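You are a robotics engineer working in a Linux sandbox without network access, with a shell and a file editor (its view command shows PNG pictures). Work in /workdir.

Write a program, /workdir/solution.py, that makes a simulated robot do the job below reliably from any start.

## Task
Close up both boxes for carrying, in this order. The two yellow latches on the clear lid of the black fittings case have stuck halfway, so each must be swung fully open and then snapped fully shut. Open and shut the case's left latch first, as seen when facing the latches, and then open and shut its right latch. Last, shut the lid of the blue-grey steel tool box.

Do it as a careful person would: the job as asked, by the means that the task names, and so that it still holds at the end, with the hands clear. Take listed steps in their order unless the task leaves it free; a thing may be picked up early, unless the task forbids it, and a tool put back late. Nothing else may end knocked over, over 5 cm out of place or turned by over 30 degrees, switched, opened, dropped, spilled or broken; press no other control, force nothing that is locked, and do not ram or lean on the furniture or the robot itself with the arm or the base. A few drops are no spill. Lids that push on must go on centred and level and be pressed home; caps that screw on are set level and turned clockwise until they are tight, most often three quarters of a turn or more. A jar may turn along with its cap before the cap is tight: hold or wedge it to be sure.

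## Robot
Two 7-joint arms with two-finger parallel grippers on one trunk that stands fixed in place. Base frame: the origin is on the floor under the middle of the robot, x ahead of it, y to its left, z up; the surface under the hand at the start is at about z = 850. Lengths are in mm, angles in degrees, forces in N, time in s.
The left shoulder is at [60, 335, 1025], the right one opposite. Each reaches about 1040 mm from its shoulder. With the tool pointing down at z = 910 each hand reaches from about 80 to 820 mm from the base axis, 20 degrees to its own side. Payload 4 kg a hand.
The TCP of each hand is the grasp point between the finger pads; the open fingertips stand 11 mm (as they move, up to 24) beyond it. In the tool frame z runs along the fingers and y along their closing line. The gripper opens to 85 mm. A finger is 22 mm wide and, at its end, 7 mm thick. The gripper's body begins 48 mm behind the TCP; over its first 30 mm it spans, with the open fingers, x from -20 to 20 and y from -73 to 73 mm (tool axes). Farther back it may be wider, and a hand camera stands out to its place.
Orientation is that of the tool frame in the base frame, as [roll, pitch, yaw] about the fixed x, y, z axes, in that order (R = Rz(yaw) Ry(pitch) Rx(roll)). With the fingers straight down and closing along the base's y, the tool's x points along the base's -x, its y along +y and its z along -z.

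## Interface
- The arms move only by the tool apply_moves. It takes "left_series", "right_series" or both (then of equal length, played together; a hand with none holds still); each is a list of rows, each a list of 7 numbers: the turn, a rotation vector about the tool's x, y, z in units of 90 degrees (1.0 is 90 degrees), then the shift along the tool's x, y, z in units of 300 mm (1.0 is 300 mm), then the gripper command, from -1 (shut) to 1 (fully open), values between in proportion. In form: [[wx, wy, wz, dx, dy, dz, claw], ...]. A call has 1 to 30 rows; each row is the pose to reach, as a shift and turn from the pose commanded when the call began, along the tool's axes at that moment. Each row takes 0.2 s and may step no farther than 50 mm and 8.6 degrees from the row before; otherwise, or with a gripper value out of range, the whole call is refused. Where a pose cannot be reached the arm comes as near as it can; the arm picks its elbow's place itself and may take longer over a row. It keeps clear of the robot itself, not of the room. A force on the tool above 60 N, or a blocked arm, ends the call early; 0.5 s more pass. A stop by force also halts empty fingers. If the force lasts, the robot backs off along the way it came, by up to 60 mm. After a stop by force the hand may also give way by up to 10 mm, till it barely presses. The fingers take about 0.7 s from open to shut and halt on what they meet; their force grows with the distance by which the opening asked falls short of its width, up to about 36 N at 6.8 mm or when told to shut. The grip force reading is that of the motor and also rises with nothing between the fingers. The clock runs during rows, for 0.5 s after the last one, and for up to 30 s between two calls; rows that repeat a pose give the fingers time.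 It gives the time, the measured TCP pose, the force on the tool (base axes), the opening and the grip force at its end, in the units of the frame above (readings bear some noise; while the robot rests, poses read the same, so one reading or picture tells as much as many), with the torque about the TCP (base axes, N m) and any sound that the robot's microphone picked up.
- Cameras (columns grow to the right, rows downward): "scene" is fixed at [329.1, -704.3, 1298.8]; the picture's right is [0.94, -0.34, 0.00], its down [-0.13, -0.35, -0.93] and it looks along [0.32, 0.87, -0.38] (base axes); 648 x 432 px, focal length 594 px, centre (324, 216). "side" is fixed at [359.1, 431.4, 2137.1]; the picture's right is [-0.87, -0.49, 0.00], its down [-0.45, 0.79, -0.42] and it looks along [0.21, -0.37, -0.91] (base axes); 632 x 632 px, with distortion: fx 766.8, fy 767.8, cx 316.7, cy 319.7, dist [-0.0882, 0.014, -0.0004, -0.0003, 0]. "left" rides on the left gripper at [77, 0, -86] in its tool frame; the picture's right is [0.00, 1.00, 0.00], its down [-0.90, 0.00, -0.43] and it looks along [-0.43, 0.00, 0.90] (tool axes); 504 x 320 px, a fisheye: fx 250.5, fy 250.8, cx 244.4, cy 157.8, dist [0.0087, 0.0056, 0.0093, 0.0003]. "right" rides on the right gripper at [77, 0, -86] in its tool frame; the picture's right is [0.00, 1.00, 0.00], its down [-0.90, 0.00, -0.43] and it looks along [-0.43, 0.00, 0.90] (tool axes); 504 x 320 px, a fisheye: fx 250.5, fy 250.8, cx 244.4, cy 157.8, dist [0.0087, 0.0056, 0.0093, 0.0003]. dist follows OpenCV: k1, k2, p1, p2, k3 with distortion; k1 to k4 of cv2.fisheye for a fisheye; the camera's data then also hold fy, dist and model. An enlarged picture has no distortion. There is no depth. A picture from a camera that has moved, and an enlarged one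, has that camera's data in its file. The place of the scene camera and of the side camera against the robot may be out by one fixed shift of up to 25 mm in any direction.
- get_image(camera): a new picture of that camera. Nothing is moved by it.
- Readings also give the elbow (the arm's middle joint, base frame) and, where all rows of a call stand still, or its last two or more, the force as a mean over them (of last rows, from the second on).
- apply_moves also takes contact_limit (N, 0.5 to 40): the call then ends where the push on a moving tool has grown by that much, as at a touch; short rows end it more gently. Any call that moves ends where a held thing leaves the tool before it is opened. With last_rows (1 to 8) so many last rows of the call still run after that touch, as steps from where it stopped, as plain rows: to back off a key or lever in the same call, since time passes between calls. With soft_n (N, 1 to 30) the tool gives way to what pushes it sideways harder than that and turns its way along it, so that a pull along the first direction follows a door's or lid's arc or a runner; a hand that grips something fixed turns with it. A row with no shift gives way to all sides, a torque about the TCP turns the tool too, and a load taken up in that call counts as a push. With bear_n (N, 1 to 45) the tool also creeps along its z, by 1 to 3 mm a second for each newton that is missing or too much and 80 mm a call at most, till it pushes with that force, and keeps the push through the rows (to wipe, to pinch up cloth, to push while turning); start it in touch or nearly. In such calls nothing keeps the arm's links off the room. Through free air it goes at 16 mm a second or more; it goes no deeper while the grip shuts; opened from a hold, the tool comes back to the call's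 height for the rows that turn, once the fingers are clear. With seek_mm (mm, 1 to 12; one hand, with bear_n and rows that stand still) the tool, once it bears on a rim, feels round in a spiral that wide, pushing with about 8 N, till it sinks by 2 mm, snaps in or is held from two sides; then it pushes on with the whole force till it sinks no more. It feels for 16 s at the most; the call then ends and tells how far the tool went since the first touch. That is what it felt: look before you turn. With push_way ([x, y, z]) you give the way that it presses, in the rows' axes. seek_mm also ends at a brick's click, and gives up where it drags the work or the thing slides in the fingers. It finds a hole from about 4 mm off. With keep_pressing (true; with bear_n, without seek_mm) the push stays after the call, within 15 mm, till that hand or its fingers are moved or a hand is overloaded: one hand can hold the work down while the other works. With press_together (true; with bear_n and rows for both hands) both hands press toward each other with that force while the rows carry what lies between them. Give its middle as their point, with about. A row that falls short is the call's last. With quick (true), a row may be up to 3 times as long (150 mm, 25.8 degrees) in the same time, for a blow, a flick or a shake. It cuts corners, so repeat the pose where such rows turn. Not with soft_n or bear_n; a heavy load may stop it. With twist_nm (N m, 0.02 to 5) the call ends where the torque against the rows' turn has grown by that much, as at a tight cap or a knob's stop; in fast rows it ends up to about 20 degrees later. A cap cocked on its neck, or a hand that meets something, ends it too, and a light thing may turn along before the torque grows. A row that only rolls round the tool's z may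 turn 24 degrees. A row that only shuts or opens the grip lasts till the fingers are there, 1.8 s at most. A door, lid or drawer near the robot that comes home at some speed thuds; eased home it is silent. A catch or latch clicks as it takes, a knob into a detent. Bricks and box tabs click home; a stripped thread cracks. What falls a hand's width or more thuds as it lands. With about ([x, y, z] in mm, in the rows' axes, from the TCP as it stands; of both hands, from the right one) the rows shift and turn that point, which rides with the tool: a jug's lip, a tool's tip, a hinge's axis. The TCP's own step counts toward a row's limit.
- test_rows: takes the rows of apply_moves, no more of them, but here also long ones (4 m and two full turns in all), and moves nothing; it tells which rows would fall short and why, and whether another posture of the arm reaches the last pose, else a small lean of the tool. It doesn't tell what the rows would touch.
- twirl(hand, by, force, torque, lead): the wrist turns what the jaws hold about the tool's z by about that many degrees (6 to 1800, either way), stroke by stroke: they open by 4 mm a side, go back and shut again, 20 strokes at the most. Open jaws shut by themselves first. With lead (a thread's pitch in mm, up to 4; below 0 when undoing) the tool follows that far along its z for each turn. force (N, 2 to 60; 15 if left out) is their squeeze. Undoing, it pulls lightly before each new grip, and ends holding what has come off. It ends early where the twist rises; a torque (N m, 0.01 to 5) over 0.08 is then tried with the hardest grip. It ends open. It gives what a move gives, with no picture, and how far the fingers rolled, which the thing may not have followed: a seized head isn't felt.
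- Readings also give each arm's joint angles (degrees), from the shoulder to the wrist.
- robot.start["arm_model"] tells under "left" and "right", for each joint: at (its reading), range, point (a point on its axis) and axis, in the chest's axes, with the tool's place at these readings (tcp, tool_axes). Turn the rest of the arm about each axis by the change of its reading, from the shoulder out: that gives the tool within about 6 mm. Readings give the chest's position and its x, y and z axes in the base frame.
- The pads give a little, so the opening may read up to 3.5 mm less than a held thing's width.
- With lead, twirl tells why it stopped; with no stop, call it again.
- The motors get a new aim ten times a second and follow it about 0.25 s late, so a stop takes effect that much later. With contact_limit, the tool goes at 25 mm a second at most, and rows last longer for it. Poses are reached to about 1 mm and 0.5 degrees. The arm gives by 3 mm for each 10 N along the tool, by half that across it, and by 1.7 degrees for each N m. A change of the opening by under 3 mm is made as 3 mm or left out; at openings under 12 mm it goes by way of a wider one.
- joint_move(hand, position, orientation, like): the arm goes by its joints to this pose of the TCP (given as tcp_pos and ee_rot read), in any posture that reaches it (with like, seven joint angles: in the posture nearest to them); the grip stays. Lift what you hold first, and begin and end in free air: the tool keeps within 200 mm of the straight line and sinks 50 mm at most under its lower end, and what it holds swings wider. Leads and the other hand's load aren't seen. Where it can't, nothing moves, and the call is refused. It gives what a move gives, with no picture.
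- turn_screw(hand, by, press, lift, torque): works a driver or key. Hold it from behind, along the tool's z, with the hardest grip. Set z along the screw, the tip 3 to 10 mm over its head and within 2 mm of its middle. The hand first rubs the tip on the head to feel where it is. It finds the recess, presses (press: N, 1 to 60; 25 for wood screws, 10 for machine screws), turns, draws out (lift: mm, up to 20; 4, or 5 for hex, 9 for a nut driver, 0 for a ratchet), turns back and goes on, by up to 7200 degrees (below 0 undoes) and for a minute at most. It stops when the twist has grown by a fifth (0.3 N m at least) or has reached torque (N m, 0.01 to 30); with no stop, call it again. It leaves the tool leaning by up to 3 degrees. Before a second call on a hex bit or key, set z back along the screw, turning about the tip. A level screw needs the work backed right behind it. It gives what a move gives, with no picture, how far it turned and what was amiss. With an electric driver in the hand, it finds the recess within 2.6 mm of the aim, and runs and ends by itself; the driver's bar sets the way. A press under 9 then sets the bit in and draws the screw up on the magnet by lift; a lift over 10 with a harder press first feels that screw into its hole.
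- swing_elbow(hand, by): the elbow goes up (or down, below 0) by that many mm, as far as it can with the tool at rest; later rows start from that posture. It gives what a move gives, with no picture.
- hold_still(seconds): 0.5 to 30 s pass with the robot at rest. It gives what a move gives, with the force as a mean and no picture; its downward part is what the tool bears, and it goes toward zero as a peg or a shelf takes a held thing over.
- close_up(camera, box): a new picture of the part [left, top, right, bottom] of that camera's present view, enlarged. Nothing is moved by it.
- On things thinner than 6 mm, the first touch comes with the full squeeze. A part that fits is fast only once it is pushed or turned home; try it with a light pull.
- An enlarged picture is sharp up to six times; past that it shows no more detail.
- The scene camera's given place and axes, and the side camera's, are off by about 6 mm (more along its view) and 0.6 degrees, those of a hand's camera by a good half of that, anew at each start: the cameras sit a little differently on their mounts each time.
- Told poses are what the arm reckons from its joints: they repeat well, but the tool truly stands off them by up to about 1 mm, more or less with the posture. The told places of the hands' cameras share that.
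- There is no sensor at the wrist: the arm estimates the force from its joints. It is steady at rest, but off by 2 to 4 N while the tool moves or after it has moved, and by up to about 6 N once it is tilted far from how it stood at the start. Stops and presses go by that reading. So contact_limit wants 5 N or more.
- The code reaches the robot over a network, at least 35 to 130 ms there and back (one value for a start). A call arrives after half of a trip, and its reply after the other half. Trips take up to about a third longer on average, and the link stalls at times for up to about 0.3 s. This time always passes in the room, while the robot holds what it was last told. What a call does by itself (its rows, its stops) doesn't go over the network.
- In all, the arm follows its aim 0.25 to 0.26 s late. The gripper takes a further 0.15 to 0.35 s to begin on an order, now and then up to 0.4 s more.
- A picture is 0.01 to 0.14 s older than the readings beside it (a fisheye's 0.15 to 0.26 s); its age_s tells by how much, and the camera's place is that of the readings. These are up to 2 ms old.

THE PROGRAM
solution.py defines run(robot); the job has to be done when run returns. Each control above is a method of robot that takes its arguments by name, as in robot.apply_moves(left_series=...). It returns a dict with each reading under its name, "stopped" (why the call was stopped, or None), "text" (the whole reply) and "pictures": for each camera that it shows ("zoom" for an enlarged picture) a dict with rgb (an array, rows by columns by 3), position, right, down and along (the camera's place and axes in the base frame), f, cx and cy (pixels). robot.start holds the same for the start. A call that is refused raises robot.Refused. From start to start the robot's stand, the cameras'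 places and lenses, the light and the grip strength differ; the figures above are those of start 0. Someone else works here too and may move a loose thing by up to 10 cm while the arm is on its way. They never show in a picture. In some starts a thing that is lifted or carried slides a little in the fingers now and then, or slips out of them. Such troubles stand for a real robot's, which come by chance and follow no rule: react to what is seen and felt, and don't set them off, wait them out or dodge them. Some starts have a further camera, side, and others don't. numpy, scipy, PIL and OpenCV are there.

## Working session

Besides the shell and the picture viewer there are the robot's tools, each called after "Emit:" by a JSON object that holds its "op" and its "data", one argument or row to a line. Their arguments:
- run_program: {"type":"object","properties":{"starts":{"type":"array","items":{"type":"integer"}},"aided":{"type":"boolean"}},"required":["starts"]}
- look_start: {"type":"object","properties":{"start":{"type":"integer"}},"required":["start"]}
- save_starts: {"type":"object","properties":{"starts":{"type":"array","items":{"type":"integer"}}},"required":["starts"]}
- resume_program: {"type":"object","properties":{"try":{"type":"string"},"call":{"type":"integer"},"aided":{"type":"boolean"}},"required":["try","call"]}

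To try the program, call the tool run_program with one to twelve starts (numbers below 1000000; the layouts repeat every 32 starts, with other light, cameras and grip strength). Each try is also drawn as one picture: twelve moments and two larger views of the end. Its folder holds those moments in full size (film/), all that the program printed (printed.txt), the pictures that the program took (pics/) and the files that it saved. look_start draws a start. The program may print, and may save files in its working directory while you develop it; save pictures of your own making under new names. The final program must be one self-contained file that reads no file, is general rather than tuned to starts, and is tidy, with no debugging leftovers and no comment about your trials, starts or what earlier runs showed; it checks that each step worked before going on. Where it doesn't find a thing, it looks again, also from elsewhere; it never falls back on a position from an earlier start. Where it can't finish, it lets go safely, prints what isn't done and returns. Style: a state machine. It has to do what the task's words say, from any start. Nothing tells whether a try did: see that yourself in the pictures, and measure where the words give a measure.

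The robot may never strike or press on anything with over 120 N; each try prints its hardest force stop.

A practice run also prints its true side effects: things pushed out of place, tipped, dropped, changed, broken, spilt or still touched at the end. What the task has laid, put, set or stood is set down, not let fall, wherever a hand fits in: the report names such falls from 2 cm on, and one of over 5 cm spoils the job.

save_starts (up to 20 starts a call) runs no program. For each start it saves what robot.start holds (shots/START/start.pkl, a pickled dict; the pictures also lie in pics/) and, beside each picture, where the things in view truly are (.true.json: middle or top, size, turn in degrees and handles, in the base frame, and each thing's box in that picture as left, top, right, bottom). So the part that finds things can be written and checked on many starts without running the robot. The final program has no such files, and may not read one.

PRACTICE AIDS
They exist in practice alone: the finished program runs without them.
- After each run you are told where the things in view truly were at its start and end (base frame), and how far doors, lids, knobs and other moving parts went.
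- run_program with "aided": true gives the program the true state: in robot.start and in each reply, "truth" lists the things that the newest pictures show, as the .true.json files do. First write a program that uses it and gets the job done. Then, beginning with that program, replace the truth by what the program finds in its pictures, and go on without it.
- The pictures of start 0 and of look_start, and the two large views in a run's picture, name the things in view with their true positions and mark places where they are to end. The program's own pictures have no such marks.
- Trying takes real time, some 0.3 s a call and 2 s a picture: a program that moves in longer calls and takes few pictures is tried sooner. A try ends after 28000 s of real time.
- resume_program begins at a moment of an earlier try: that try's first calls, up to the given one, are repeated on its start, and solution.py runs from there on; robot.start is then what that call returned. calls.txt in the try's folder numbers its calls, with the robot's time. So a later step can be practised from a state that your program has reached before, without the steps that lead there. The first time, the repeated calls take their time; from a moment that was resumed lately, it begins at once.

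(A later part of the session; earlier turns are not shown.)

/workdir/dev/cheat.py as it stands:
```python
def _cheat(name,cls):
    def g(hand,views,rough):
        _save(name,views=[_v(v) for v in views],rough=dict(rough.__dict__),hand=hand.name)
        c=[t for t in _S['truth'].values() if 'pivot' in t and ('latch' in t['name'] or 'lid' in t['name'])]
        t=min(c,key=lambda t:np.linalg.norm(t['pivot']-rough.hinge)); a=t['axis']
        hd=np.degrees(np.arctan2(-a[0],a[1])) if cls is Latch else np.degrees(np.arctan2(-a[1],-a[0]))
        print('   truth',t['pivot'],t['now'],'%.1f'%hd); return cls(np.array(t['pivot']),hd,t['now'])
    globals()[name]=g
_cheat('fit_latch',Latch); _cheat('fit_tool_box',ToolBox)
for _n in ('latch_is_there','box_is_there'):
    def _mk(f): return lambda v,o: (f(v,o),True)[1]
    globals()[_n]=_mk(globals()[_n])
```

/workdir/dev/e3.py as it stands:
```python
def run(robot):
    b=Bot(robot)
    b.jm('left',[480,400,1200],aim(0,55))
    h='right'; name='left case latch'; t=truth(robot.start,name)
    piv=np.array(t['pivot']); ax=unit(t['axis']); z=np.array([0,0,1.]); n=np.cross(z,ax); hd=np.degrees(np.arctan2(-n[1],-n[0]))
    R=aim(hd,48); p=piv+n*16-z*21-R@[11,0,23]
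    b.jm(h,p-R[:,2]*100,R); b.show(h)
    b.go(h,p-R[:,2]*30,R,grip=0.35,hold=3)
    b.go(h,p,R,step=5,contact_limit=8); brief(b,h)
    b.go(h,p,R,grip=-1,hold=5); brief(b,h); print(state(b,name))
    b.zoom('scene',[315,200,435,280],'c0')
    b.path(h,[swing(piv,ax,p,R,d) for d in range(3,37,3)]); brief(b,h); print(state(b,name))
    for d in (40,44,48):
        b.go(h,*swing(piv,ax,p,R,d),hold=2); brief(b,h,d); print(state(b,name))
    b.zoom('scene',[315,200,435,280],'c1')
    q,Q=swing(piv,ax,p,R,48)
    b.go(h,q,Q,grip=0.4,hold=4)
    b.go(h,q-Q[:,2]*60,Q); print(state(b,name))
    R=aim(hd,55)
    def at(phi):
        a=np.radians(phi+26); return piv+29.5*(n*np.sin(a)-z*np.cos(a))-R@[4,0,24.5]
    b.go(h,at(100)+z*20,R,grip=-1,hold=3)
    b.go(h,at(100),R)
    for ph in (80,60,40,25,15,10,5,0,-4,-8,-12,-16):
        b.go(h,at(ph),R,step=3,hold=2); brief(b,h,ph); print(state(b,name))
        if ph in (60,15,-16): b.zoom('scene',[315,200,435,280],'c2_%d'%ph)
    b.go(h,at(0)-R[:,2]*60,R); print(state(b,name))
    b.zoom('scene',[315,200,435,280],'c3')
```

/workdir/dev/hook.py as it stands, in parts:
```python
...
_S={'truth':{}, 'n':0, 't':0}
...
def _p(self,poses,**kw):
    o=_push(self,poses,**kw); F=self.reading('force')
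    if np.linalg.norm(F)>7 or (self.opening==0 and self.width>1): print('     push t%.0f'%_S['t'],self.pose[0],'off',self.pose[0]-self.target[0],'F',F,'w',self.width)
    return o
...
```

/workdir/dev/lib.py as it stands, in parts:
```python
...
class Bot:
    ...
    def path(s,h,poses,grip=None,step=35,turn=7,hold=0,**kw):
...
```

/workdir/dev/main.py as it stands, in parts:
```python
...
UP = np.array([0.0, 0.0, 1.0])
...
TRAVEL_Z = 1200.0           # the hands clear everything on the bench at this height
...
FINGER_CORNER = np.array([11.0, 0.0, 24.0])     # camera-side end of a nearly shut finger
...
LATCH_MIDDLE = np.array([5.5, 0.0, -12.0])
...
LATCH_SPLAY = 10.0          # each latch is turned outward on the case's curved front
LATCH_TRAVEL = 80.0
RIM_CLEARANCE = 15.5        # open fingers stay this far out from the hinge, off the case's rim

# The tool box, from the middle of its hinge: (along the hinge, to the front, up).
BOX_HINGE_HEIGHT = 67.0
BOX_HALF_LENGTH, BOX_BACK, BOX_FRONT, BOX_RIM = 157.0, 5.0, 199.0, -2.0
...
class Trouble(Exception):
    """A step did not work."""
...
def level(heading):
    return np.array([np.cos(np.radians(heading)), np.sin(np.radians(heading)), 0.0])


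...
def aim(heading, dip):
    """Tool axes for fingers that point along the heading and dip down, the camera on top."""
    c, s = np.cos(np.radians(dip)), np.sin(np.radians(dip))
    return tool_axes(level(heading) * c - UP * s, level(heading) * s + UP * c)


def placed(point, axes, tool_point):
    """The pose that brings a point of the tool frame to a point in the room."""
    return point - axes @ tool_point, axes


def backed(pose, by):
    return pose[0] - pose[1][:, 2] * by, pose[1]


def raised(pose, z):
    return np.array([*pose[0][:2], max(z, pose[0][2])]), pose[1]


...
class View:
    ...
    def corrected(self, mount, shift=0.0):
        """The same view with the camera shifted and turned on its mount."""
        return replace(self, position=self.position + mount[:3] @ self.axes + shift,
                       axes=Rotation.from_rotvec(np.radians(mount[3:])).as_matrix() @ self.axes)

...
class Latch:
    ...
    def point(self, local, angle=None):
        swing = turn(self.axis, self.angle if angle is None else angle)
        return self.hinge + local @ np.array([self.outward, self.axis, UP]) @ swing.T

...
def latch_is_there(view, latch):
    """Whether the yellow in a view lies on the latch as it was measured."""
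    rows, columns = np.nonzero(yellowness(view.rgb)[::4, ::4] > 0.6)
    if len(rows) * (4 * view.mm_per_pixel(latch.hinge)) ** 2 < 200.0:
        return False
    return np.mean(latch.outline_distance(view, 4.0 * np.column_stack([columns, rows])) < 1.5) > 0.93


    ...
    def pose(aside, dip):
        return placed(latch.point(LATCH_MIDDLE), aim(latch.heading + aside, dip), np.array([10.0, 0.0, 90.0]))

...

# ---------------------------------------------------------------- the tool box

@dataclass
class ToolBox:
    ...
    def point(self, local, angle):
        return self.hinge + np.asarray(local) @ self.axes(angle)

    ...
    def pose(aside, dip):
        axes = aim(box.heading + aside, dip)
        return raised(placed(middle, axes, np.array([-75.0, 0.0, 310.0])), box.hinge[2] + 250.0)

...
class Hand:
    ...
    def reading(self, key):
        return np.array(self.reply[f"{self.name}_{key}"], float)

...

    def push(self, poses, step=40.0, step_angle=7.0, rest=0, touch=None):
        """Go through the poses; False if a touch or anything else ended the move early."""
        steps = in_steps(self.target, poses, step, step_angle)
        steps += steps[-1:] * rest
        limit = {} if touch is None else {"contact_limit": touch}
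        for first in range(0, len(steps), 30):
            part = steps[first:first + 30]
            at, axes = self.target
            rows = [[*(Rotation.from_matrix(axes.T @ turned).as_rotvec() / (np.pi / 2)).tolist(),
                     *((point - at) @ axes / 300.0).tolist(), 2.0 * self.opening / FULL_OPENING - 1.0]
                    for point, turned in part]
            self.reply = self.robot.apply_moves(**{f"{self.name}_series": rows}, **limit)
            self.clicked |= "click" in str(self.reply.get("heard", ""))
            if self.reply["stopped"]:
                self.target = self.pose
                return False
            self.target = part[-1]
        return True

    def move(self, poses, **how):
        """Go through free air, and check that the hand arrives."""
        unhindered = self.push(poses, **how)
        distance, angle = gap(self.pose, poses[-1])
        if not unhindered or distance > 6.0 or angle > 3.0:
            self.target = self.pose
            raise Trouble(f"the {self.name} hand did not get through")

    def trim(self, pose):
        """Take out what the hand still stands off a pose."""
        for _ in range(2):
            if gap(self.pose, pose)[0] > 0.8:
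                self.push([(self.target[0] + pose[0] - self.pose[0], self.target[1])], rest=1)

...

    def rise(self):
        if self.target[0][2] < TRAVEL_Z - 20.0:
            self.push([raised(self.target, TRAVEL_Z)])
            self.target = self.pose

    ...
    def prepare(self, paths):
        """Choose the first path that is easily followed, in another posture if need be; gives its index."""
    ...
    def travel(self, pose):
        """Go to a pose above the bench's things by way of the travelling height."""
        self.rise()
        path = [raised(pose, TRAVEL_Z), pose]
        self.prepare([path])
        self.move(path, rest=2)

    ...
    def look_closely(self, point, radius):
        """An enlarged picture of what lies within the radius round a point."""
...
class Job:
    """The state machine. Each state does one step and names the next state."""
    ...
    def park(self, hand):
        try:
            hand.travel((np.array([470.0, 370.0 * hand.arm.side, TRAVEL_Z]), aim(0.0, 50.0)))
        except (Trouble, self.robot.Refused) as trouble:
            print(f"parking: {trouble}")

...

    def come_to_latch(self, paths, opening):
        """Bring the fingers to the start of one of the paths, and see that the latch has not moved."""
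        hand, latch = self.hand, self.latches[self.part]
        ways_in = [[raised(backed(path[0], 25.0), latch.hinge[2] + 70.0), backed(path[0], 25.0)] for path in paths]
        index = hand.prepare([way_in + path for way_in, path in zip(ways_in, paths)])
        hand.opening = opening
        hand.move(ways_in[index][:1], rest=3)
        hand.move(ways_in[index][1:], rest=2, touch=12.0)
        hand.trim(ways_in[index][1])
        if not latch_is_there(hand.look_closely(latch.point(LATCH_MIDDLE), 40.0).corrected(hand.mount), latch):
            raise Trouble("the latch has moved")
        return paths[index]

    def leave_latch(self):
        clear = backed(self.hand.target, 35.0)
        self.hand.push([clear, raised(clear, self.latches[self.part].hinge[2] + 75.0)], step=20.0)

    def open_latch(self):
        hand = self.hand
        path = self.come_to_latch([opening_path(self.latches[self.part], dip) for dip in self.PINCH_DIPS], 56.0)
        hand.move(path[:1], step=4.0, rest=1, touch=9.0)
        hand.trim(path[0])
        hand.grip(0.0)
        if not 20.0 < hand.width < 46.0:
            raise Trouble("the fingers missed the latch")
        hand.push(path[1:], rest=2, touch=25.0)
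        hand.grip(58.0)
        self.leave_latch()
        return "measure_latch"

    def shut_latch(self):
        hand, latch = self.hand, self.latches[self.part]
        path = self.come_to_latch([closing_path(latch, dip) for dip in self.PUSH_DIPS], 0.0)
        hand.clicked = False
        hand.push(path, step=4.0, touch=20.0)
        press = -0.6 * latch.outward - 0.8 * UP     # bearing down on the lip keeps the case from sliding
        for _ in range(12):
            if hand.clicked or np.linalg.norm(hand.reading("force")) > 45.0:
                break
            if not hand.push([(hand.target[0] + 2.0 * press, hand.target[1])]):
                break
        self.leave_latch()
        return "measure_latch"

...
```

View /workdir/dev/m1.png

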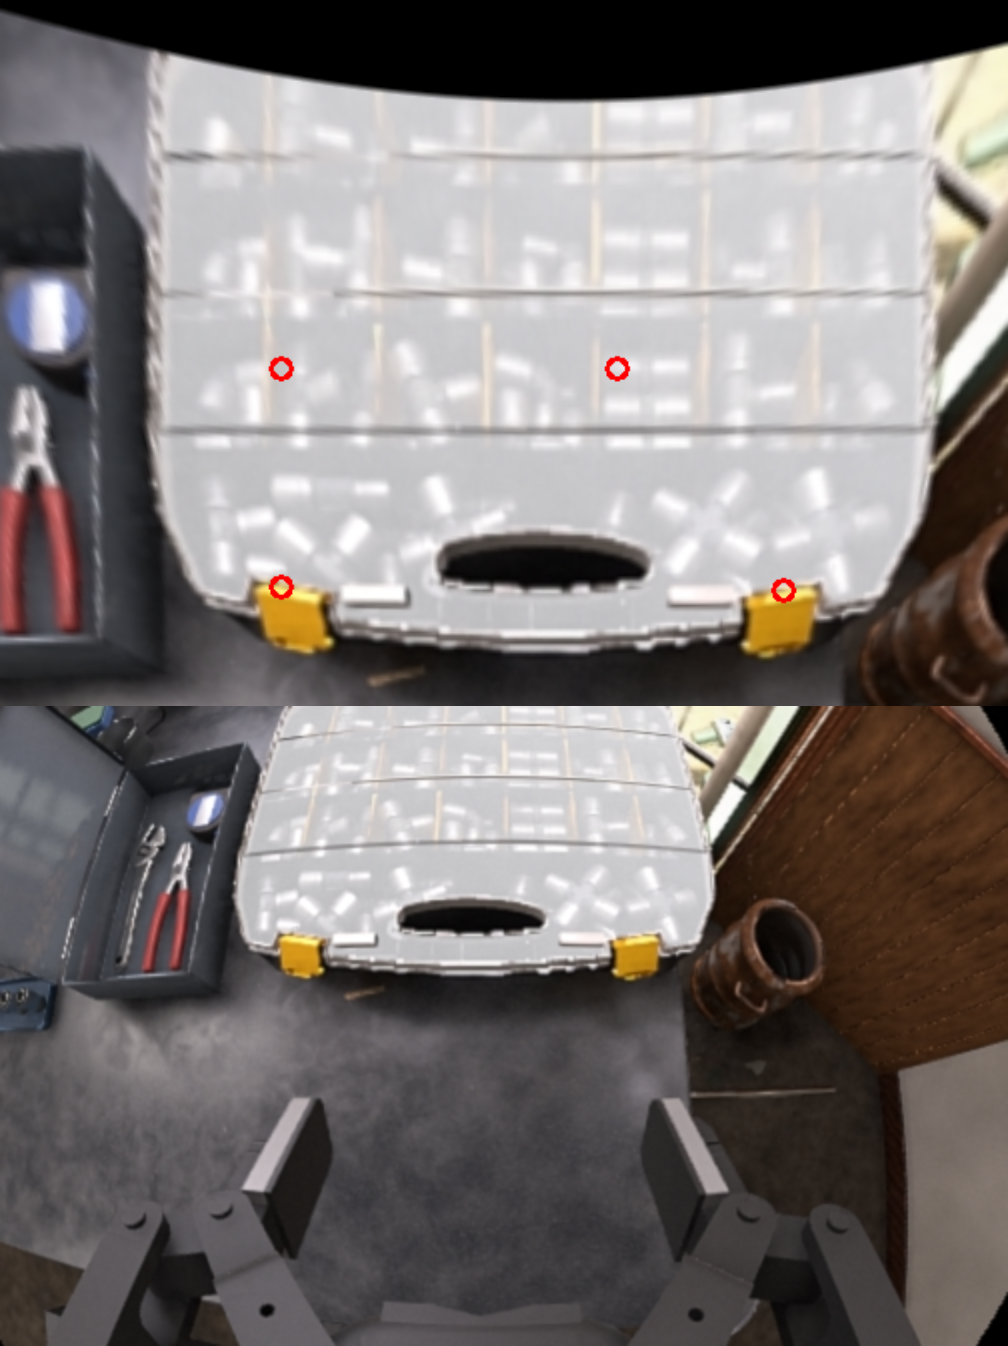

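```bash
cd /workdir; python3 - <<'E'
s=open('dev/main.py').read()
s=s.replace('''RIM_CLEARANCE = 15.5        # open fingers stay this far out from the hinge, off the case's rim
''','''RIM_CLEARANCE = 15.5        # open fingers stay this far out from the hinge, off the case's rim
CASE_TOP = 6.0              # of the case's lid above the latches' hinges
HOLDING_FORCE = 30.0
''')
s=s.replace('''# ---------------------------------------------------------------- the tool box
''','''def holding_paths(latch, latch_side, hand_side):
    """Ways down onto the case's lid behind a latch, for a hand that leans in from its own side.

    A side is 1 for left and -1 for right.
    """
    facing = latch.heading + LATCH_SPLAY * latch_side
    aside = 0.0 if hand_side == latch_side else 100.0
    spot = latch.hinge + level(facing) * 130.0 + level(facing + 90.0 * hand_side) * aside + UP * CASE_TOP
    return [[placed(spot + UP * height, aim(-hand_side * heading, dip), FINGER_CORNER * [-1.0, 0.0, 1.0])
             for height in (15.0, -10.0)] for heading, dip in ((48.0, 45.0), (45.0, 35.0), (40.0, 28.0))]


# ---------------------------------------------------------------- the tool box
''')
s=s.replace('''    def push(self, poses, step=40.0, step_angle=7.0, rest=0, touch=None):''','''    def push(self, poses, step=40.0, step_angle=7.0, rest=0, **options):''')
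s=s.replace('''        limit = {} if touch is None else {"contact_limit": touch}
''','')
s=s.replace('rows}, **limit)','rows}, **options)')
s=s.replace('touch=','contact_limit=')
s=s.replace('''    def rise(self):
        if self.target[0][2] < TRAVEL_Z - 20.0:
''','''    def bear_down(self, force):
        """Press straight down, and keep pressing until the hand is moved."""
        self.push([self.target], rest=12, bear_n=force, push_way=(-UP @ self.target[1]).tolist(), keep_pressing=True)
        self.target = self.pose

    def rise(self):
        if self.target[0][2] < TRAVEL_Z - 20.0:
''')
s=s.replace('''    def come_to_latch(self, paths, opening):
        """Bring the fingers to the start of one of the paths, and see that the latch has not moved."""
        hand, latch = self.hand, self.latches[self.part]
        ways_in = [[raised(backed(path[0], 25.0), latch.hinge[2] + 70.0), backed(path[0], 25.0)] for path in paths]
        index = hand.prepare([way_in + path for way_in, path in zip(ways_in, paths)])
        hand.opening = opening
        hand.move(ways_in[index][:1], rest=3)
        hand.move(ways_in[index][1:], rest=2, contact_limit=12.0)
        hand.trim(ways_in[index][1])
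        if not latch_is_there(hand.look_closely(latch.point(LATCH_MIDDLE), 40.0).corrected(hand.mount), latch):
            raise Trouble("the latch has moved")
        return paths[index]
''','''    def come_to_latch(self, paths, opening):
        """Bring the fingers near the start of one of the paths, and give that path."""
        hand, latch = self.hand, self.latches[self.part]
        ways_in = [[raised(backed(path[0], 25.0), latch.hinge[2] + 70.0), backed(path[0], 25.0)] for path in paths]
        index = hand.prepare([way_in + path for way_in, path in zip(ways_in, paths)])
        hand.opening = opening
        hand.move(ways_in[index][:1], rest=3)
        hand.move(ways_in[index][1:], rest=2, contact_limit=12.0)
        hand.trim(ways_in[index][1])
        return paths[index]

    def check_latch(self):
        hand, latch = self.hand, self.latches[self.part]
        if not latch_is_there(hand.look_closely(latch.point(LATCH_MIDDLE), 40.0).corrected(hand.mount), latch):
            raise Trouble("the latch has moved")

    def hold_case(self, helper):
        paths = holding_paths(self.latches[self.part], self.hands[self.part].arm.side, helper.arm.side)
        near, sunk = paths[helper.prepare([[raised(path[0], TRAVEL_Z), *path] for path in paths])]
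        helper.opening = 0.0
        helper.move([raised(near, TRAVEL_Z), near], rest=2)
        if helper.push([sunk], step=2.0, rest=2, contact_limit=7.0):
            raise Trouble("the case's lid was not felt under the fingers")
        helper.bear_down(HOLDING_FORCE)
''')
s=s.replace('''for dip in self.PINCH_DIPS], 56.0)
''','''for dip in self.PINCH_DIPS], 56.0)
        self.check_latch()
''')
s=s.replace('''for dip in self.PUSH_DIPS], 0.0)
''','''for dip in self.PUSH_DIPS], 0.0)
        helper = next(other for other in self.hands.values() if other is not hand)
        self.hold_case(helper)
        self.check_latch()
''')
s=s.replace('''                break
        self.leave_latch()
        return "measure_latch"
''','''                break
        self.leave_latch()
        helper.push([raised(helper.target, helper.target[0][2] + 40.0)], step=5.0)
        self.park(helper)
        return "measure_latch"
''')
open('dev/main.py','w').write(s)
h=open('dev/hook.py').read()
h=h.replace("print('     push t%.0f'%_S['t'],self.pose[0],'off',self.pose[0]-self.target[0],'F',F,'w',self.width)","print('     push',self.name[0],'t%.0f'%_S['t'],self.pose[0],'off',self.pose[0]-self.target[0],'F',F,'w',self.width,'other',np.array(self.reply[('left' if self.name=='right' else 'right')+'_force']),np.array(self.reply[('left' if self.name=='right' else 'right')+'_tcp_pos']))")
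open('dev/hook.py','w').write(h)
E
cat dev/main.py dev/hook.py dev/cheat.py > solution.py; python3 -c "import ast;ast.parse(open('solution.py').read())"
```

```text
(no output)
```

Emit:
{"op": "run_program", "data": {
  "starts": [6],
  "aided": true
}}

```text
start 6: the program ran to its end; ended at 402 s after 204 calls; force stops 0; side effects: none; picture: runs/014_start6/film.png
truly, at the start (base frame, mm): left case latch middle [638.0, -46.0, 919.0], turned to 40.0 degrees (shut 0.0, open 80.0); right case latch middle [636.0, -349.0, 919.0], turned to 40.0 degrees (shut 0.0, open 80.0); tool box lid middle [774.0, 310.0, 1018.0], turned to 105.0 degrees (shut 0.0, open 105.0); 22x18x22 mm reducing tee middle [708.0, 0.0, 889.0], turned -169.0 degrees; cardboard strip middle [624.0, -92.0, 851.0], turned -77.0 degrees; 22x15x22 mm reducing tee middle [689.0, -68.0, 893.0], turned -128.0 degrees; 22 mm equal tee middle [697.0, -37.0, 871.0], turned -88.0 degrees; pliers middle [736.0, 157.0, 862.0], turned 2.0 degrees; marker pen middle [730.0, 110.0, 863.0], turned 2.0 degrees; 22x18 mm reducing cross middle [707.0, -309.0, 891.0], turned -126.0 degrees; 22x15x22 mm reducing tee middle [717.0, -135.0, 884.0], turned -69.0 degrees; 18x22x22 mm reducing tee middle [719.0, -248.0, 865.0], turned -103.0 degrees; 22x15x18 mm reducing tee middle [731.0, -62.0, 878.0], turned -90.0 degrees; 22x18 mm reducing cross middle [703.0, -319.0, 868.0], turned -52.0 degrees; 15x18x22 mm reducing tee middle [697.0, -91.0, 866.0], turned 96.0 degrees; stop end middle [616.0, 383.0, 873.0], turned 30.0 degrees
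truly, at the end (base frame, mm): left case latch middle [649.0, -48.0, 913.0], turned to -0.0 degrees (shut 0.0, open 80.0); right case latch middle [645.0, -349.0, 913.0], turned to -0.0 degrees (shut 0.0, open 80.0); tool box lid middle [778.0, 177.0, 918.0], turned to -0.0 degrees (shut 0.0, open 105.0); stop end middle [616.0, 383.0, 873.0], turned 30.0 degrees; stop end middle [613.0, 421.0, 873.0], turned -10.0 degrees; stop end middle [616.0, 459.0, 873.0], turned -50.0 degrees; stop end tray middle [615.0, 440.0, 858.0], turned -88.0 degrees; stop end middle [613.0, 497.0, 873.0], turned -90.0 degrees; 22 mm equal cross middle [705.0, -389.0, 889.0], turned -75.0 degrees; pipe stub middle [615.0, 590.0, 913.0], turned -135.0 degrees; 22x18 mm reducing cross middle [710.0, -309.0, 890.0], turned -125.0 degrees; crimp button middle [756.0, 460.0, 926.0], slid to -0.0 (shut 0.0, open 3.0); 22x18 mm reducing cross middle [707.0, -319.0, 867.0], turned -52.0 degrees; 22x18 mm reducing cross middle [711.0, -391.0, 865.0], turned -44.0 degrees; pipe stub middle [615.0, 630.0, 913.0], turned -120.0 degrees; 18x22x22 mm reducing tee middle [722.0, -249.0, 865.0], turned -103.0 degrees
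truly, parts that move: left case latch turns from 0 (shut) to 80 (open) degrees: 40 at the start, -0 to 80 on the way, -0 at the end; right case latch turns from 0 (shut) to 80 (open) degrees: 40 at the start, -0 to 80 on the way, -0 at the end; tool box lid turns from 0 (shut) to 105 (open) degrees: 105 at the start, -0 to 105 on the way, -0 at the end; crimp button slides from 0 (shut) to 3 (open) mm: -0 at the start, -0 to -0 on the way, -0 at the end; case lid turns from 0 (shut) to 186 (open) degrees: -0 at the start, -0 to -0 on the way, -0 at the end; right crimper jaw slides from 0 (shut) to 15 (open) mm: 0 at the start, 0 to 0 on the way, 0 at the end; crimper power switch turns from 0 (shut) to 60 (open) degrees: 0 at the start, 0 to 0 on the way, 0 at the end; left crimper jaw slides from 0 (shut) to 15 (open) mm: 0 at the start, 0 to 0 on the way, 0 at the end
 -120. 1200.] [ 27.  -7. -21.  97.  30.  64. -56.]
go_to_latch right t 255.4
measure_latch right t 260.6
   truth [650.0, -348.0, 925.0] 80.0 9.7
shut_latch right t 271.5
   [apply_moves 287.1] stopped in row 14 (left hand): the force on the tool changed by as much as was asked; the commanded pose now l | None
   [apply_moves 290.8] stopped in row 13 (left hand): the arm was blocked; the commanded pose is now the measured one | None
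     push l t291 [ 770.6 -239.7  948. ] off [0. 0. 0.] F [-3.2  5.9  2.3] w 0.0 other [0.8 0.  0.5] [ 600.2 -355.9  975.4]
     push r t299 [ 619.5 -353.8  919.1] off [-2.6 -1.   2.9] F [-6.7 -0.6  6.3] w 0.0 other [-2.5  5.2  3. ] [ 770.9 -240.   947.9]
     push r t300 [ 619.8 -353.7  918.8] off [-3.4 -1.1  4.2] F [-9.1 -1.3  9.3] w 0.0 other [-2.1  5.1  2.9] [ 770.9 -240.   947.9]
   [apply_moves 300.5]  | click
     push r t300 [ 621.8 -353.5  917.3] off [-2.6 -1.1  4.3] F [-6.7 -0.7  7.8] w 0.0 other [-2.2  5.3  3.3] [ 771.  -239.8  947.9]
measure_latch right t 310.6
   truth [650.0, -348.0, 925.0] -0.0 9.7
find_box lid t 320.1
measure_box lid t 326.4
   truth [777.0, 281.0, 917.0] 105.0 1.7
lower_lid lid t 338.6
     posture left [ 684.1  382.2 1200. ] [-54.  35. -33.  91. -83.  61.  36.]
     push l t347 [ 684.9  382.3 1187. ] off [0.8 0.1 0. ] F [-1.9  7.7  0.9] w 30.4 other [2.  0.1 0. ] [ 470.9 -370.2 1198.9]
     push l t355 [ 684.8  382.  1011.6] off [ 0.7 -0.2 -0.4] F [-1.7  7.2  1.6] w 30.4 other [1.9 0.2 0.1] [ 470.9 -370.2 1198.9]
     push l t356 [ 684.1  382.8 1011.9] off [ 0.6  0.3 -0.5] F [-1.6  7.2  1.5] w 30.4 other [1.9 0.2 0.1] [ 470.9 -370.2 1198.9]
     push l t361 [ 724.9  344.7 1008.7] off [ 1.6 -0.1 -0. ] F [-1.8  6.7  1. ] w 30.4 other [1.9 0.3 0.1] [ 470.9 -370.2 1198.9]
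     push l t363 [ 724.2  344.5 1009.2] off [ 0.9 -0.3  0.5] F [-1.1  6.1  3.8] w 8.2 other [1.9 0.2 0.2] [ 470.8 -370.2 1198.9]
     push l t371 [729.1 185.4 959.4] off [ 0.1  0.3 -3. ] F [-7.   3.3 -2.3] w 8.2 other [ 2.1  0.4 -0.5] [ 470.8 -370.3 1198.9]
   [apply_moves 378.0] stopped in row 30 (left hand): the force on the tool changed by as much as was asked; the commanded pose now l | None
     push l t378 [729.4 183.7 956.3] off [0. 0. 0.] F [-5.2  5.5  0.1] w 8.2 other [ 1.4  0.5 -0.1] [ 470.9 -370.1 1198.9]
measure_box lid t 381.6
   truth [777.0, 281.0, 917.0] -0.0 1.7
     posture left [ 470.  370. 1200.] [-82. -22. -42. 102. -43.  65.  46.]
Both latches were swung open and snapped shut, and the tool box's lid is shut.
```

```bash
cd /workdir; cut -c1-230 runs/014_start6/printed.txt | head -75
```

```text
clear_hands left t 0
     posture left [ 470.  370. 1200.] [-82. -22. -42. 102. -43.  65.  46.]
parking: the right hand did not get through
find_case left t 11.3
     posture right [ 470. -220. 1200.] [ 64. -13.  27. 101.  33.  59. -45.]
go_to_latch left t 24.4
measure_latch left t 29.0
   truth [650.0, -48.0, 925.0] 40.0 -10.4
open_latch left t 37.6
     posture right [ 596.1  -38.1 1200. ] [ 27.  25. -30.  63.  48.  78. -66.]
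     push r t57 [612.1 -39.8 914.8] off [-0.5  1.6 -0.2] F [0.  2.7 0.8] w 40.2 other [-2.1  4.   1.3] [ 470.5  369.4 1200. ]
     push r t60 [616.  -41.  944.8] off [-0.2  0.8 -0.8] F [ 3.6  0.  -1.6] w 40.2 other [-2.1  4.   1.3] [ 470.7  369.3 1200. ]
measure_latch left t 63.9
   truth [649.0, -49.0, 925.0] 79.8 -10.4
shut_latch left t 74.6
     posture left [ 772.8  -43.1 1200. ] [ 18.  48. -12.  22. -10.  69.  25.]
     push l t93 [772.4 -41.7 952.8] off [-0.4  1.4  7.1] F [-5.   4.5  6.8] w 0.0 other [ 2.   0.2 -0.2] [599.9 -39.9 975. ]
shut latch: the case's lid was not felt under the fingers
clear_hands left t 94.3
find_case left t 102.0
go_to_latch left t 104.2
measure_latch left t 108.5
   truth [649.0, -49.0, 925.0] 79.8 -10.4
shut_latch left t 118.3
   [apply_moves 132.6] stopped in row 14 (left hand): the force on the tool changed by as much as was asked; the commanded pose now l | None
     push l t136 [773.3 -42.6 952.4] off [ 0.5 -0.3 -0.5] F [-14.2  10.   30.2] w 0.0 other [ 1.2  0.3 -0.5] [599.1 -39.9 975.6]
     push r t144 [618.5 -42.  920.2] off [-2.6  1.9  4. ] F [-6.3  0.7  5.5] w 0.0 other [-12.    9.2  29.3] [774.2 -42.7 952.1]
     push r t145 [618.9 -41.6 918.9] off [-3.4  2.5  4.3] F [-7.7  0.6  6.6] w 0.0 other [-11.    8.7  28.9] [774.6 -42.8 952.1]
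     push r t146 [619.5 -41.9 918.9] off [-4.   2.4  5.9] F [-9.2  0.3  8.8] w 0.0 other [-9.9  8.1 28.5] [775.1 -43.  952.3]
     push r t146 [619.8 -41.8 918.8] off [-4.9  2.7  7.4] F [-10.6  -0.1  10.1] w 0.0 other [-9.1  7.7 28.1] [775.3 -43.  952.3]
     push r t147 [621.1 -41.6 918.6] off [-4.7  3.1  8.8] F [-12.3  -1.7  13.3] w 0.0 other [-7.3  7.1 27.4] [776.4 -43.  952.3]
     push r t148 [621.3 -41.6 918.5] off [-5.7  3.4 10.3] F [-12.4  -1.3  14.4] w 0.0 other [-7.6  7.5 28.4] [776.6 -43.  952.3]
   [apply_moves 148.7]  | click
     push r t149 [623.7 -41.6 917. ] off [-4.5  3.6 10.4] F [-11.2  -1.   13.9] w 0.0 other [-7.1  7.6 28.5] [776.9 -43.2 952.1]
measure_latch left t 159.3
   truth [653.0, -48.0, 925.0] -0.0 -11.0
find_case right t 169.8
go_to_latch right t 175.8
measure_latch right t 180.6
   truth [650.0, -347.0, 925.0] 39.4 9.7
open_latch right t 191.7
     push r t206 [ 610.6 -353.   912. ] off [-0.7  0.3  1.2] F [ 1.8  0.8 -1.5] w 40.2 other [-1.   3.2  1.4] [ 470.3  370.1 1199.7]
     push r t210 [ 613.3 -353.   943.7] off [-0.8  0.2 -1.8] F [ 1.5  4.  -6.7] w 40.2 other [-0.6  3.5  1.3] [ 470.5  370.  1199.7]
measure_latch right t 214.7
   truth [650.0, -348.0, 925.0] 80.0 9.7
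shut_latch right t 225.3
     push l t240 [ 769.6 -237.7  948.9] off [1.4 0.6 6.9] F [-4.9  5.5  6. ] w 0.0 other [ 1.7 -0.4  0. ] [ 600.2 -356.6  975.6]
shut latch: the case's lid was not felt under the fingers
clear_hands right t 241.5
find_case right t 249.8
     posture right [ 420. -120. 1200.] [ 27.  -7. -21.  97.  30.  64. -56.]
go_to_latch right t 255.4
measure_latch right t 260.6
   truth [650.0, -348.0, 925.0] 80.0 9.7
shut_latch right t 271.5
   [apply_moves 287.1] stopped in row 14 (left hand): the force on the tool changed by as much as was asked; the commanded pose now l | None
   [apply_moves 290.8] stopped in row 13 (left hand): the arm was blocked; the commanded pose is now the measured one | None
     push l t291 [ 770.6 -239.7  948. ] off [0. 0. 0.] F [-3.2  5.9  2.3] w 0.0 other [0.8 0.  0.5] [ 600.2 -355.9  975.4]
     push r t299 [ 619.5 -353.8  919.1] off [-2.6 -1.   2.9] F [-6.7 -0.6  6.3] w 0.0 other [-2.5  5.2  3. ] [ 770.9 -240.   947.9]
     push r t300 [ 619.8 -353.7  918.8] off [-3.4 -1.1  4.2] F [-9.1 -1.3  9.3] w 0.0 other [-2.1  5.1  2.9] [ 770.9 -240.   947.9]
   [apply_moves 300.5]  | click
     push r t300 [ 621.8 -353.5  917.3] off [-2.6 -1.1  4.3] F [-6.7 -0.7  7.8] w 0.0 other [-2.2  5.3  3.3] [ 771.  -239.8  947.9]
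measure_latch right t 310.6
   truth [650.0, -348.0, 925.0] -0.0 9.7
find_box lid t 320.1
measure_box lid t 326.4
   truth [777.0, 281.0, 917.0] 105.0 1.7
lower_lid lid t 338.6
     posture left [ 684.1  382.2 1200. ] [-54.  35. -33.  91. -83.  61.  36.]
     push l t347 [ 684.9  382.3 1187. ] off [0.8 0.1 0. ] F [-1.9  7.7  0.9] w 30.4 other [2.  0.1 0. ] [ 470.9 -370.2 1198.9]
     push l t355 [ 684.8  382.  1011.6] off [ 0.7 -0.2 -0.4] F [-1.7  7.2  1.6] w 30.4 other [1.9 0.2 0.1] [ 470.9 -370.2 1198.9]
     push l t356 [ 684.1  382.8 1011.9] off [ 0.6  0.3 -0.5] F [-1.6  7.2  1.5] w 30.4 other [1.9 0.2 0.1] [ 470.9 -370.2 1198.9]
     push l t361 [ 724.9  344.7 1008.7] off [ 1.6 -0.1 -0. ] F [-1.8  6.7  1. ] w 30.4 other [1.9 0.3 0.1] [ 470.9 -370.2 1198.9]
     push l t363 [ 724.2  344.5 1009.2] off [ 0.9 -0.3  0.5] F [-1.1  6.1  3.8] w 8.2 other [1.9 0.2 0.2] [ 470.8 -370.2 1198.9]
     push l t371 [729.1 185.4 959.4] off [ 0.1  0.3 -3. ] F [-7.   3.3 -2.3] w 8.2 other [ 2.1  0.4 -0.5] [ 470.8 -370.3 1198.9]
```

View /workdir/runs/014_start6/film.png

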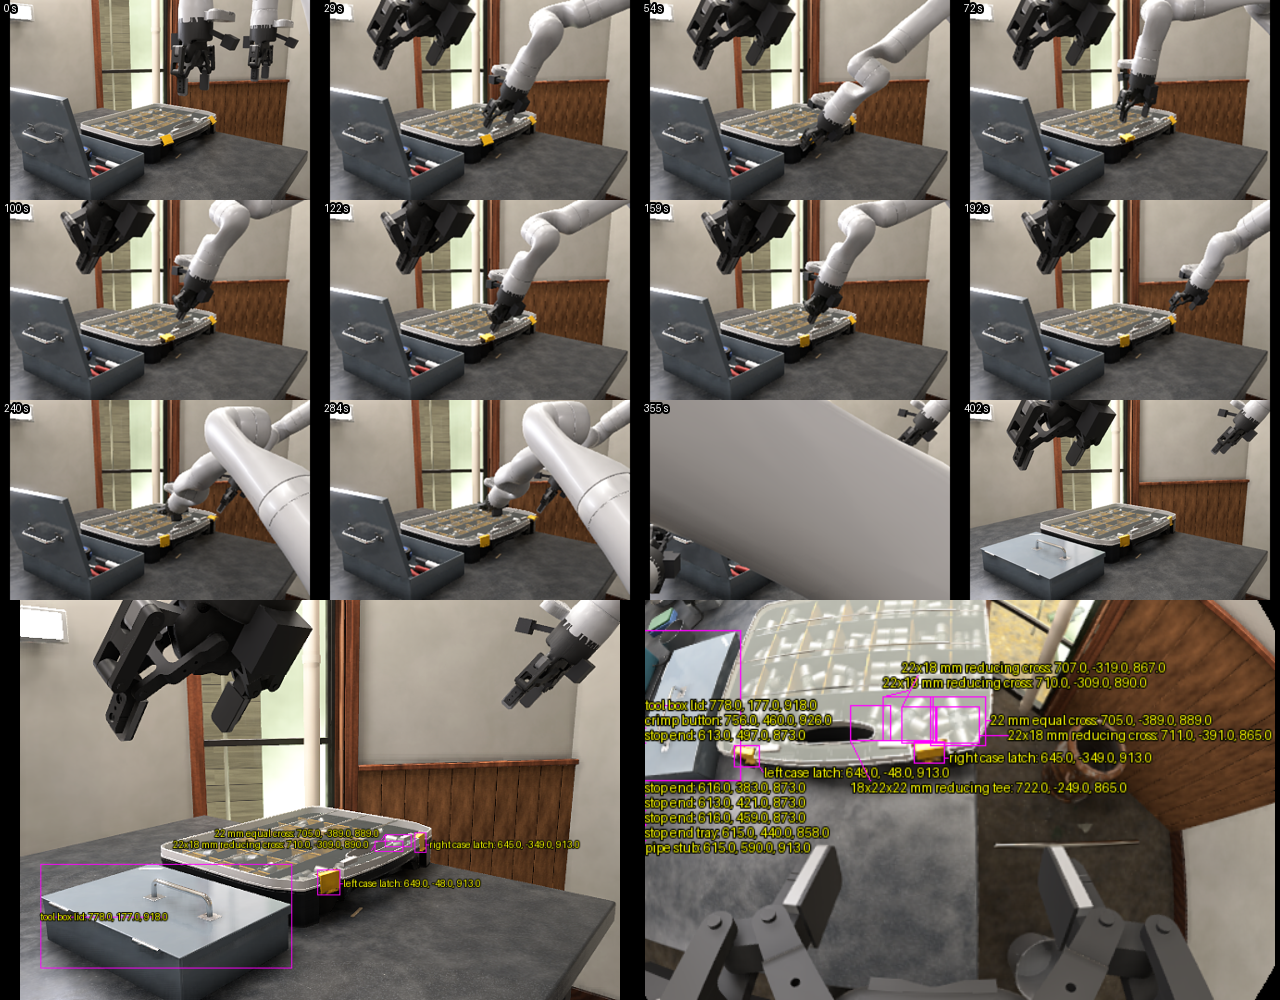

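```bash
cd /workdir; sed -i 's/^CASE_TOP = 6.0 /CASE_TOP = 3.0 /' dev/main.py; cat > dev/x2.py <<'E'

np.set_printoptions(precision=1, suppress=True, linewidth=200)
def _latch(robot,side):
    t=[t for t in robot.start['truth'] if t['name']==side+' case latch'][0]; a=t['axis']
    return Latch(np.array(t['pivot']),np.degrees(np.arctan2(-a[0],a[1])),t['now'])
_first=[]
def _things(o,label):
    out=[]
    for t in o.get('truth',[]):
        if 'yaw' not in t: continue
        c=[f for f in _first if f['name']==t['name'] and np.linalg.norm(np.subtract(f['centre'],t['centre']))<30]
        if not c: _first.append(t); continue
        f=c[0]; d=np.subtract(t['centre'],f['centre'])
        if np.abs(d).max()>0 or t['tilt']!=f['tilt'] or t['yaw']!=f['yaw']: out.append('%s%s y%d t%d'%(t['name'][:8],d.astype(int).tolist(),(t['yaw']-f['yaw']+180)%360-180,t['tilt']-f['tilt']))
    print(label,[t['pivot'] for t in o['truth'] if 'latch' in t['name']],'; '.join(out))
def run(robot):
    j=Job(robot); r,l=j.hands['right'],j.hands['left']; j.park(l)
    L=_latch(robot,'left'); R=_latch(robot,'right')
    r.travel((L.hinge+[-60,-60,150],aim(10,55)))
    _things(robot.get_image(camera='right'),'start')
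    for latch,side in ((L,1),(R,-1)):
        if side<0: j.park(r)
        paths=holding_paths(latch,side,1)
        near,sunk=paths[l.prepare([[raised(p[0],TRAVEL_Z),*p] for p in paths])]
        l.opening=0.0; l.move([raised(near,TRAVEL_Z),near],rest=2)
        bias=l.reading('force'); print('bias',bias,l.reading('joint angles'))
        l.push([(sunk[0]+UP*6,sunk[1])],step=2.0)
        inward=level(latch.heading+10*side)
        for k in range(16):
            F=l.reading('force')-bias
            print(k,'F',F,'off',l.pose[0]-l.target[0],'at',l.pose[0])
            want=(UP+0.3*inward)*(18 if k<7 else 24 if k<12 else 30)
            if not l.push([(l.target[0]-np.clip((want-F)*[.3,.3,.6],-5,5),l.target[1])]): print(l.reply['stopped']); break
            if k==6 and side>0:
                for n in range(4):
                    robot.hold_still(seconds=30); robot.hold_still(seconds=30); _things(robot.get_image(camera='right'),'held')
        l.push([raised(l.target,1000)],step=5); l.target=l.pose
        _things(robot.get_image(camera='right'),'after')
E
cat dev/main.py dev/x2.py > solution.py
```

```text
(no output)
```

Emit:
{"op": "run_program", "data": {
  "starts": [6],
  "aided": true
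}}

```text
start 6: the program ran to its end; ended at 308 s after 53 calls; force stops 0; side effects: none; picture: runs/015_start6/film.png
truly, at the start (base frame, mm): left case latch middle [638.0, -46.0, 919.0], turned to 40.0 degrees (shut 0.0, open 80.0); right case latch middle [636.0, -349.0, 919.0], turned to 40.0 degrees (shut 0.0, open 80.0); tool box lid middle [774.0, 310.0, 1018.0], turned to 105.0 degrees (shut 0.0, open 105.0); 22x18x22 mm reducing tee middle [708.0, 0.0, 889.0], turned -169.0 degrees; cardboard strip middle [624.0, -92.0, 851.0], turned -77.0 degrees; 22x15x22 mm reducing tee middle [689.0, -68.0, 893.0], turned -128.0 degrees; 22 mm equal tee middle [697.0, -37.0, 871.0], turned -88.0 degrees; pliers middle [736.0, 157.0, 862.0], turned 2.0 degrees; marker pen middle [730.0, 110.0, 863.0], turned 2.0 degrees; 22x18 mm reducing cross middle [707.0, -309.0, 891.0], turned -126.0 degrees; 22x15x22 mm reducing tee middle [717.0, -135.0, 884.0], turned -69.0 degrees; 18x22x22 mm reducing tee middle [719.0, -248.0, 865.0], turned -103.0 degrees; 22x15x18 mm reducing tee middle [731.0, -62.0, 878.0], turned -90.0 degrees; 22x18 mm reducing cross middle [703.0, -319.0, 868.0], turned -52.0 degrees; 15x18x22 mm reducing tee middle [697.0, -91.0, 866.0], turned 96.0 degrees; stop end middle [616.0, 383.0, 873.0], turned 30.0 degrees
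truly, at the end (base frame, mm): left case latch middle [637.0, -46.0, 918.0], turned to 36.5 degrees (shut 0.0, open 80.0); right case latch middle [635.0, -350.0, 918.0], turned to 36.5 degrees (shut 0.0, open 80.0); tool box lid middle [774.0, 310.0, 1018.0], turned to 105.0 degrees (shut 0.0, open 105.0); case lid middle [824.0, -200.0, 926.0], turned to -0.0 degrees (shut 0.0, open 186.0); 22 mm straight coupling middle [763.0, -270.0, 884.0], turned -90.0 degrees; case divider middle [791.0, -235.0, 880.0], turned -90.0 degrees; 22 mm straight coupling middle [789.0, -269.0, 882.0], turned -90.0 degrees; 22x15 mm reducing elbow middle [774.0, -191.0, 885.0], turned 0.0 degrees; 22 mm straight coupling middle [815.0, -268.0, 884.0], turned -90.0 degrees; 22x15 mm reducing elbow middle [800.0, -188.0, 880.0], turned 76.0 degrees; 22x18 mm reducing elbow middle [774.0, -208.0, 865.0], turned 0.0 degrees; case divider middle [791.0, -305.0, 880.0], turned -90.0 degrees; case divider middle [791.0, -164.0, 880.0], turned -90.0 degrees; 22 mm straight coupling middle [847.0, -267.0, 884.0], turned -90.0 degrees; 22x18 mm reducing cross middle [708.0, -307.0, 889.0], turned -124.0 degrees; 18x22x22 mm reducing tee middle [718.0, -248.0, 865.0], turned -103.0 degrees
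truly, parts that move: left case latch turns from 0 (shut) to 80 (open) degrees: 40 at the start, 36.5 to 40 on the way, 36.5 at the end; right case latch turns from 0 (shut) to 80 (open) degrees: 40 at the start, 36.5 to 40 on the way, 36.5 at the end; tool box lid turns from 0 (shut) to 105 (open) degrees: 105 at the start, 105 to 105 on the way, 105 at the end; crimp button slides from 0 (shut) to 3 (open) mm: -0 at the start, -0 to -0 on the way, -0 at the end; case lid turns from 0 (shut) to 186 (open) degrees: -0 at the start, -0 to -0 on the way, -0 at the end
] y0 t1; 18 mm eq[-3, 0, -1] y-2 t5; case div[-1, 1, 0] y0 t0; 15 mm eq[-1, 0, 0] y2 t0; 22 mm eq[-1, 1, -2] y3 t-2; 22x15x22[5, -6, -4] y2 t-1; 22x18x22[0, 0, -13] y-3 t20; 22 mm eq[2, 0, -3] y0 t-9; 22 mm eq[-1, -3, -1] y0 t-5
held [[648.0, -48.0, 925.0], [647.0, -348.0, 925.0]] 18x22x18[-1, 0, -1] y0 t0; case div[-1, 0, 0] y0 t0; 22x15x18[-1, -1, 0] y2 t0; 15x22x18[-1, -1, 0] y0 t1; 18 mm eq[-3, -1, -1] y-3 t7; case div[-1, 1, 0] y0 t0; 15 mm eq[-1, 0, 0] y2 t0; 22 mm eq[-1, 2, -2] y5 t-1; 22x15x22[5, -6, -4] y1 t-2; 22x18x22[0, 0, -13] y-3 t20; 22 mm eq[2, 0, -3] y2 t-9; 22 mm eq[-2, -4, -2] y0 t-7; 18 mm eq[-1, 0, 0] y0 t0
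7 F [ 5.7 -0.9 17.9] off [ 5.4 -0.8 19.8] at [772.7 -41.7 952.5]
8 F [ 2.   1.8 21. ] off [ 4.  -0.8 23.5] at [770.9 -41.9 952.5]
9 F [ 2.8  0.9 22.3] off [ 5.5 -1.3 25.2] at [770.8 -41.9 952.4]
10 F [ 5.1  0.  22.6] off [ 6.7 -1.6 26.2] at [770.7 -41.9 952.4]
11 F [ 5.6  0.4 23.4] off [ 7.2 -1.6 27. ] at [770.6 -41.9 952.4]
12 F [ 7.5 -1.  22.9] off [ 7.7 -1.7 27.3] at [770.6 -41.8 952.3]
13 F [ 5.8  0.1 26.7] off [ 8.1 -1.4 31.6] at [770.5 -41.8 952.3]
stopped in row 1 (left hand): the arm was blocked; the commanded pose is now the measured one
after [[648.0, -48.0, 925.0], [647.0, -348.0, 925.0]] 18x22x18[-1, 0, -1] y0 t0; case div[-1, 0, 0] y0 t0; 22x15x18[-1, -1, 0] y2 t0; 15x22x18[-2, -1, 0] y0 t1; 18 mm eq[-3, -1, -1] y-3 t7; case div[-2, 1, 0] y0 t0; 22x15x22[5, -6, -4] y1 t-2; 22 mm eq[-1, 2, -2] y5 t-1; 22x18x22[0, 0, -13] y-3 t19; 15 mm eq[-1, 0, 0] y2 t0; 22 mm eq[2, 0, -3] y2 t-9; 22 mm eq[-2, -4, -2] y0 t-7
bias [-1.7  4.9  1.1] [37.1 57.3 -2.7 60.  -6.5  0.7  9. ]
0 F [-1.6  1.6  4.4] off [ 0.4 -0.8  3.8] at [ 766.6 -238.1  948.8]
1 F [0.7 0.  7.6] off [ 2.3 -1.2  8.6] at [ 766.4 -238.   948.6]
2 F [ 1.5  0.  10.4] off [ 3.6 -1.1 13.4] at [ 766.3 -237.9  948.4]
3 F [ 1.3  1.2 13.4] off [ 4.6 -1.1 17.9] at [ 766.1 -237.9  948.3]
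4 F [ 2.7  0.5 14.7] off [ 5.5 -1.2 20.7] at [ 765.8 -237.6  948.4]
5 F [ 4.2 -0.8 15.7] off [ 6.3 -1.2 22.6] at [ 765.7 -237.5  948.3]
6 F [ 4.8 -0.3 16.3] off [ 6.6 -1.  24. ] at [ 765.7 -237.5  948.3]
7 F [ 4.4  0.  17. ] off [ 6.7 -0.9 24.9] at [ 765.6 -237.5  948.2]
8 F [ 3.2  1.8 20.4] off [ 7.4 -0.9 29. ] at [ 765.5 -237.5  948.1]
stopped in row 1 (left hand): the arm was blocked; the commanded pose is now the measured one
after [[648.0, -48.0, 925.0], [647.0, -348.0, 925.0]] 22 mm st[26, 1, -2] y0 t-61; 22x15 mm[-1, 0, 0] y-1 t-1; 22x15 mm[25, 3, -5] y75 t-154; 18x22x22[-1, 0, 0] y0 t0
```

```bash
cd /workdir; cut -c1-420 runs/015_start6/printed.txt | head -16
```

```text
start [[650.0, -48.0, 925.0], [648.0, -347.0, 925.0]] 
bias [-2.2  2.4  0.6] [ 11.5  49.8 -18.7  63.8 -13.5  28.1  39.2]
0 F [-1.1  1.9  5.7] off [-0.5 -0.   4. ] at [773.3 -42.1 952.7]
1 F [1.8 0.  8.6] off [ 1.2 -0.5  8.9] at [773.1 -42.  952.6]
2 F [ 0.1  1.7 13.9] off [ 2.1 -0.5 13.8] at [772.9 -42.  952.5]
3 F [ 4.1 -0.5 14.4] off [ 3.7 -0.8 16.3] at [772.9 -41.8 952.6]
4 F [ 3.4 -0.1 16.4] off [ 4.1 -0.7 18.5] at [772.9 -41.8 952.6]
5 F [ 4.1  0.3 17.2] off [ 4.6 -0.7 19.3] at [772.8 -41.8 952.5]
6 F [ 3.7  0.5 18. ] off [ 5.  -0.7 19.8] at [772.8 -41.7 952.5]
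held [[649.0, -48.0, 925.0], [647.0, -347.0, 925.0]] case div[0, 1, 0] y0 t0; 22x18x22[0, 0, -1] y-1 t-1; 22x15x22[1, -1, -1] y1 t-1; 22 mm eq[0, 1, -2] y-2 t-8; 22 mm eq[-1, 0, 0] y0 t-1
held [[649.0, -48.0, 925.0], [647.0, -347.0, 925.0]] 18x22x18[-1, 0, -1] y0 t0; 22x15x18[0, 0, 0] y2 t0; 15x22x18[-1, 0, 0] y0 t1; 18 mm eq[-2, 0, 0] y-2 t4; case div[-1, 1, 0] y0 t0; 15 mm eq[0, 0, 0] y1 t0; 22 mm eq[0, 1, -1] y2 t-2; 22x15x22[5, -5, -3] y3 t0; 22x18x22[1, 0, -10] y-3 t11; 22 mm eq[1, 1, -2] y-1 t-9; 22 mm eq[-1, -2, -1] y0 t-3
held [[648.0, -48.0, 925.0], [647.0, -348.0, 925.0]] 18x22x18[-1, 0, -1] y0 t0; 22x15x18[-1, -1, 0] y2 t0; 15x22x18[-1, -1, 0] y0 t1; 18 mm eq[-3, 0, -1] y-2 t5; case div[-1, 1, 0] y0 t0; 15 mm eq[-1, 0, 0] y2 t0; 22 mm eq[-1, 1, -2] y3 t-2; 22x15x22[5, -6, -4] y2 t-1; 22x18x22[0, 0, -13] y-3 t20; 22 mm eq[2, 0, -3] y0 t-9; 22 mm eq[-1, -3, -1] y0 t-5
held [[648.0, -48.0, 925.0], [647.0, -348.0, 925.0]] 18x22x18[-1, 0, -1] y0 t0; case div[-1, 0, 0] y0 t0; 22x15x18[-1, -1, 0] y2 t0; 15x22x18[-1, -1, 0] y0 t1; 18 mm eq[-3, -1, -1] y-3 t7; case div[-1, 1, 0] y0 t0; 15 mm eq[-1, 0, 0] y2 t0; 22 mm eq[-1, 2, -2] y5 t-1; 22x15x22[5, -6, -4] y1 t-2; 22x18x22[0, 0, -13] y-3 t20; 22 mm eq[2, 0, -3] y2 t-9; 22 mm eq[-2, -4, -2] y0 t-7; 18 mm eq[-1, 0, 0] y0 t0
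7 F [ 5.7 -0.9 17.9] off [ 5.4 -0.8 19.8] at [772.7 -41.7 952.5]
8 F [ 2.   1.8 21. ] off [ 4.  -0.8 23.5] at [770.9 -41.9 952.5]
9 F [ 2.8  0.9 22.3] off [ 5.5 -1.3 25.2] at [770.8 -41.9 952.4]
```

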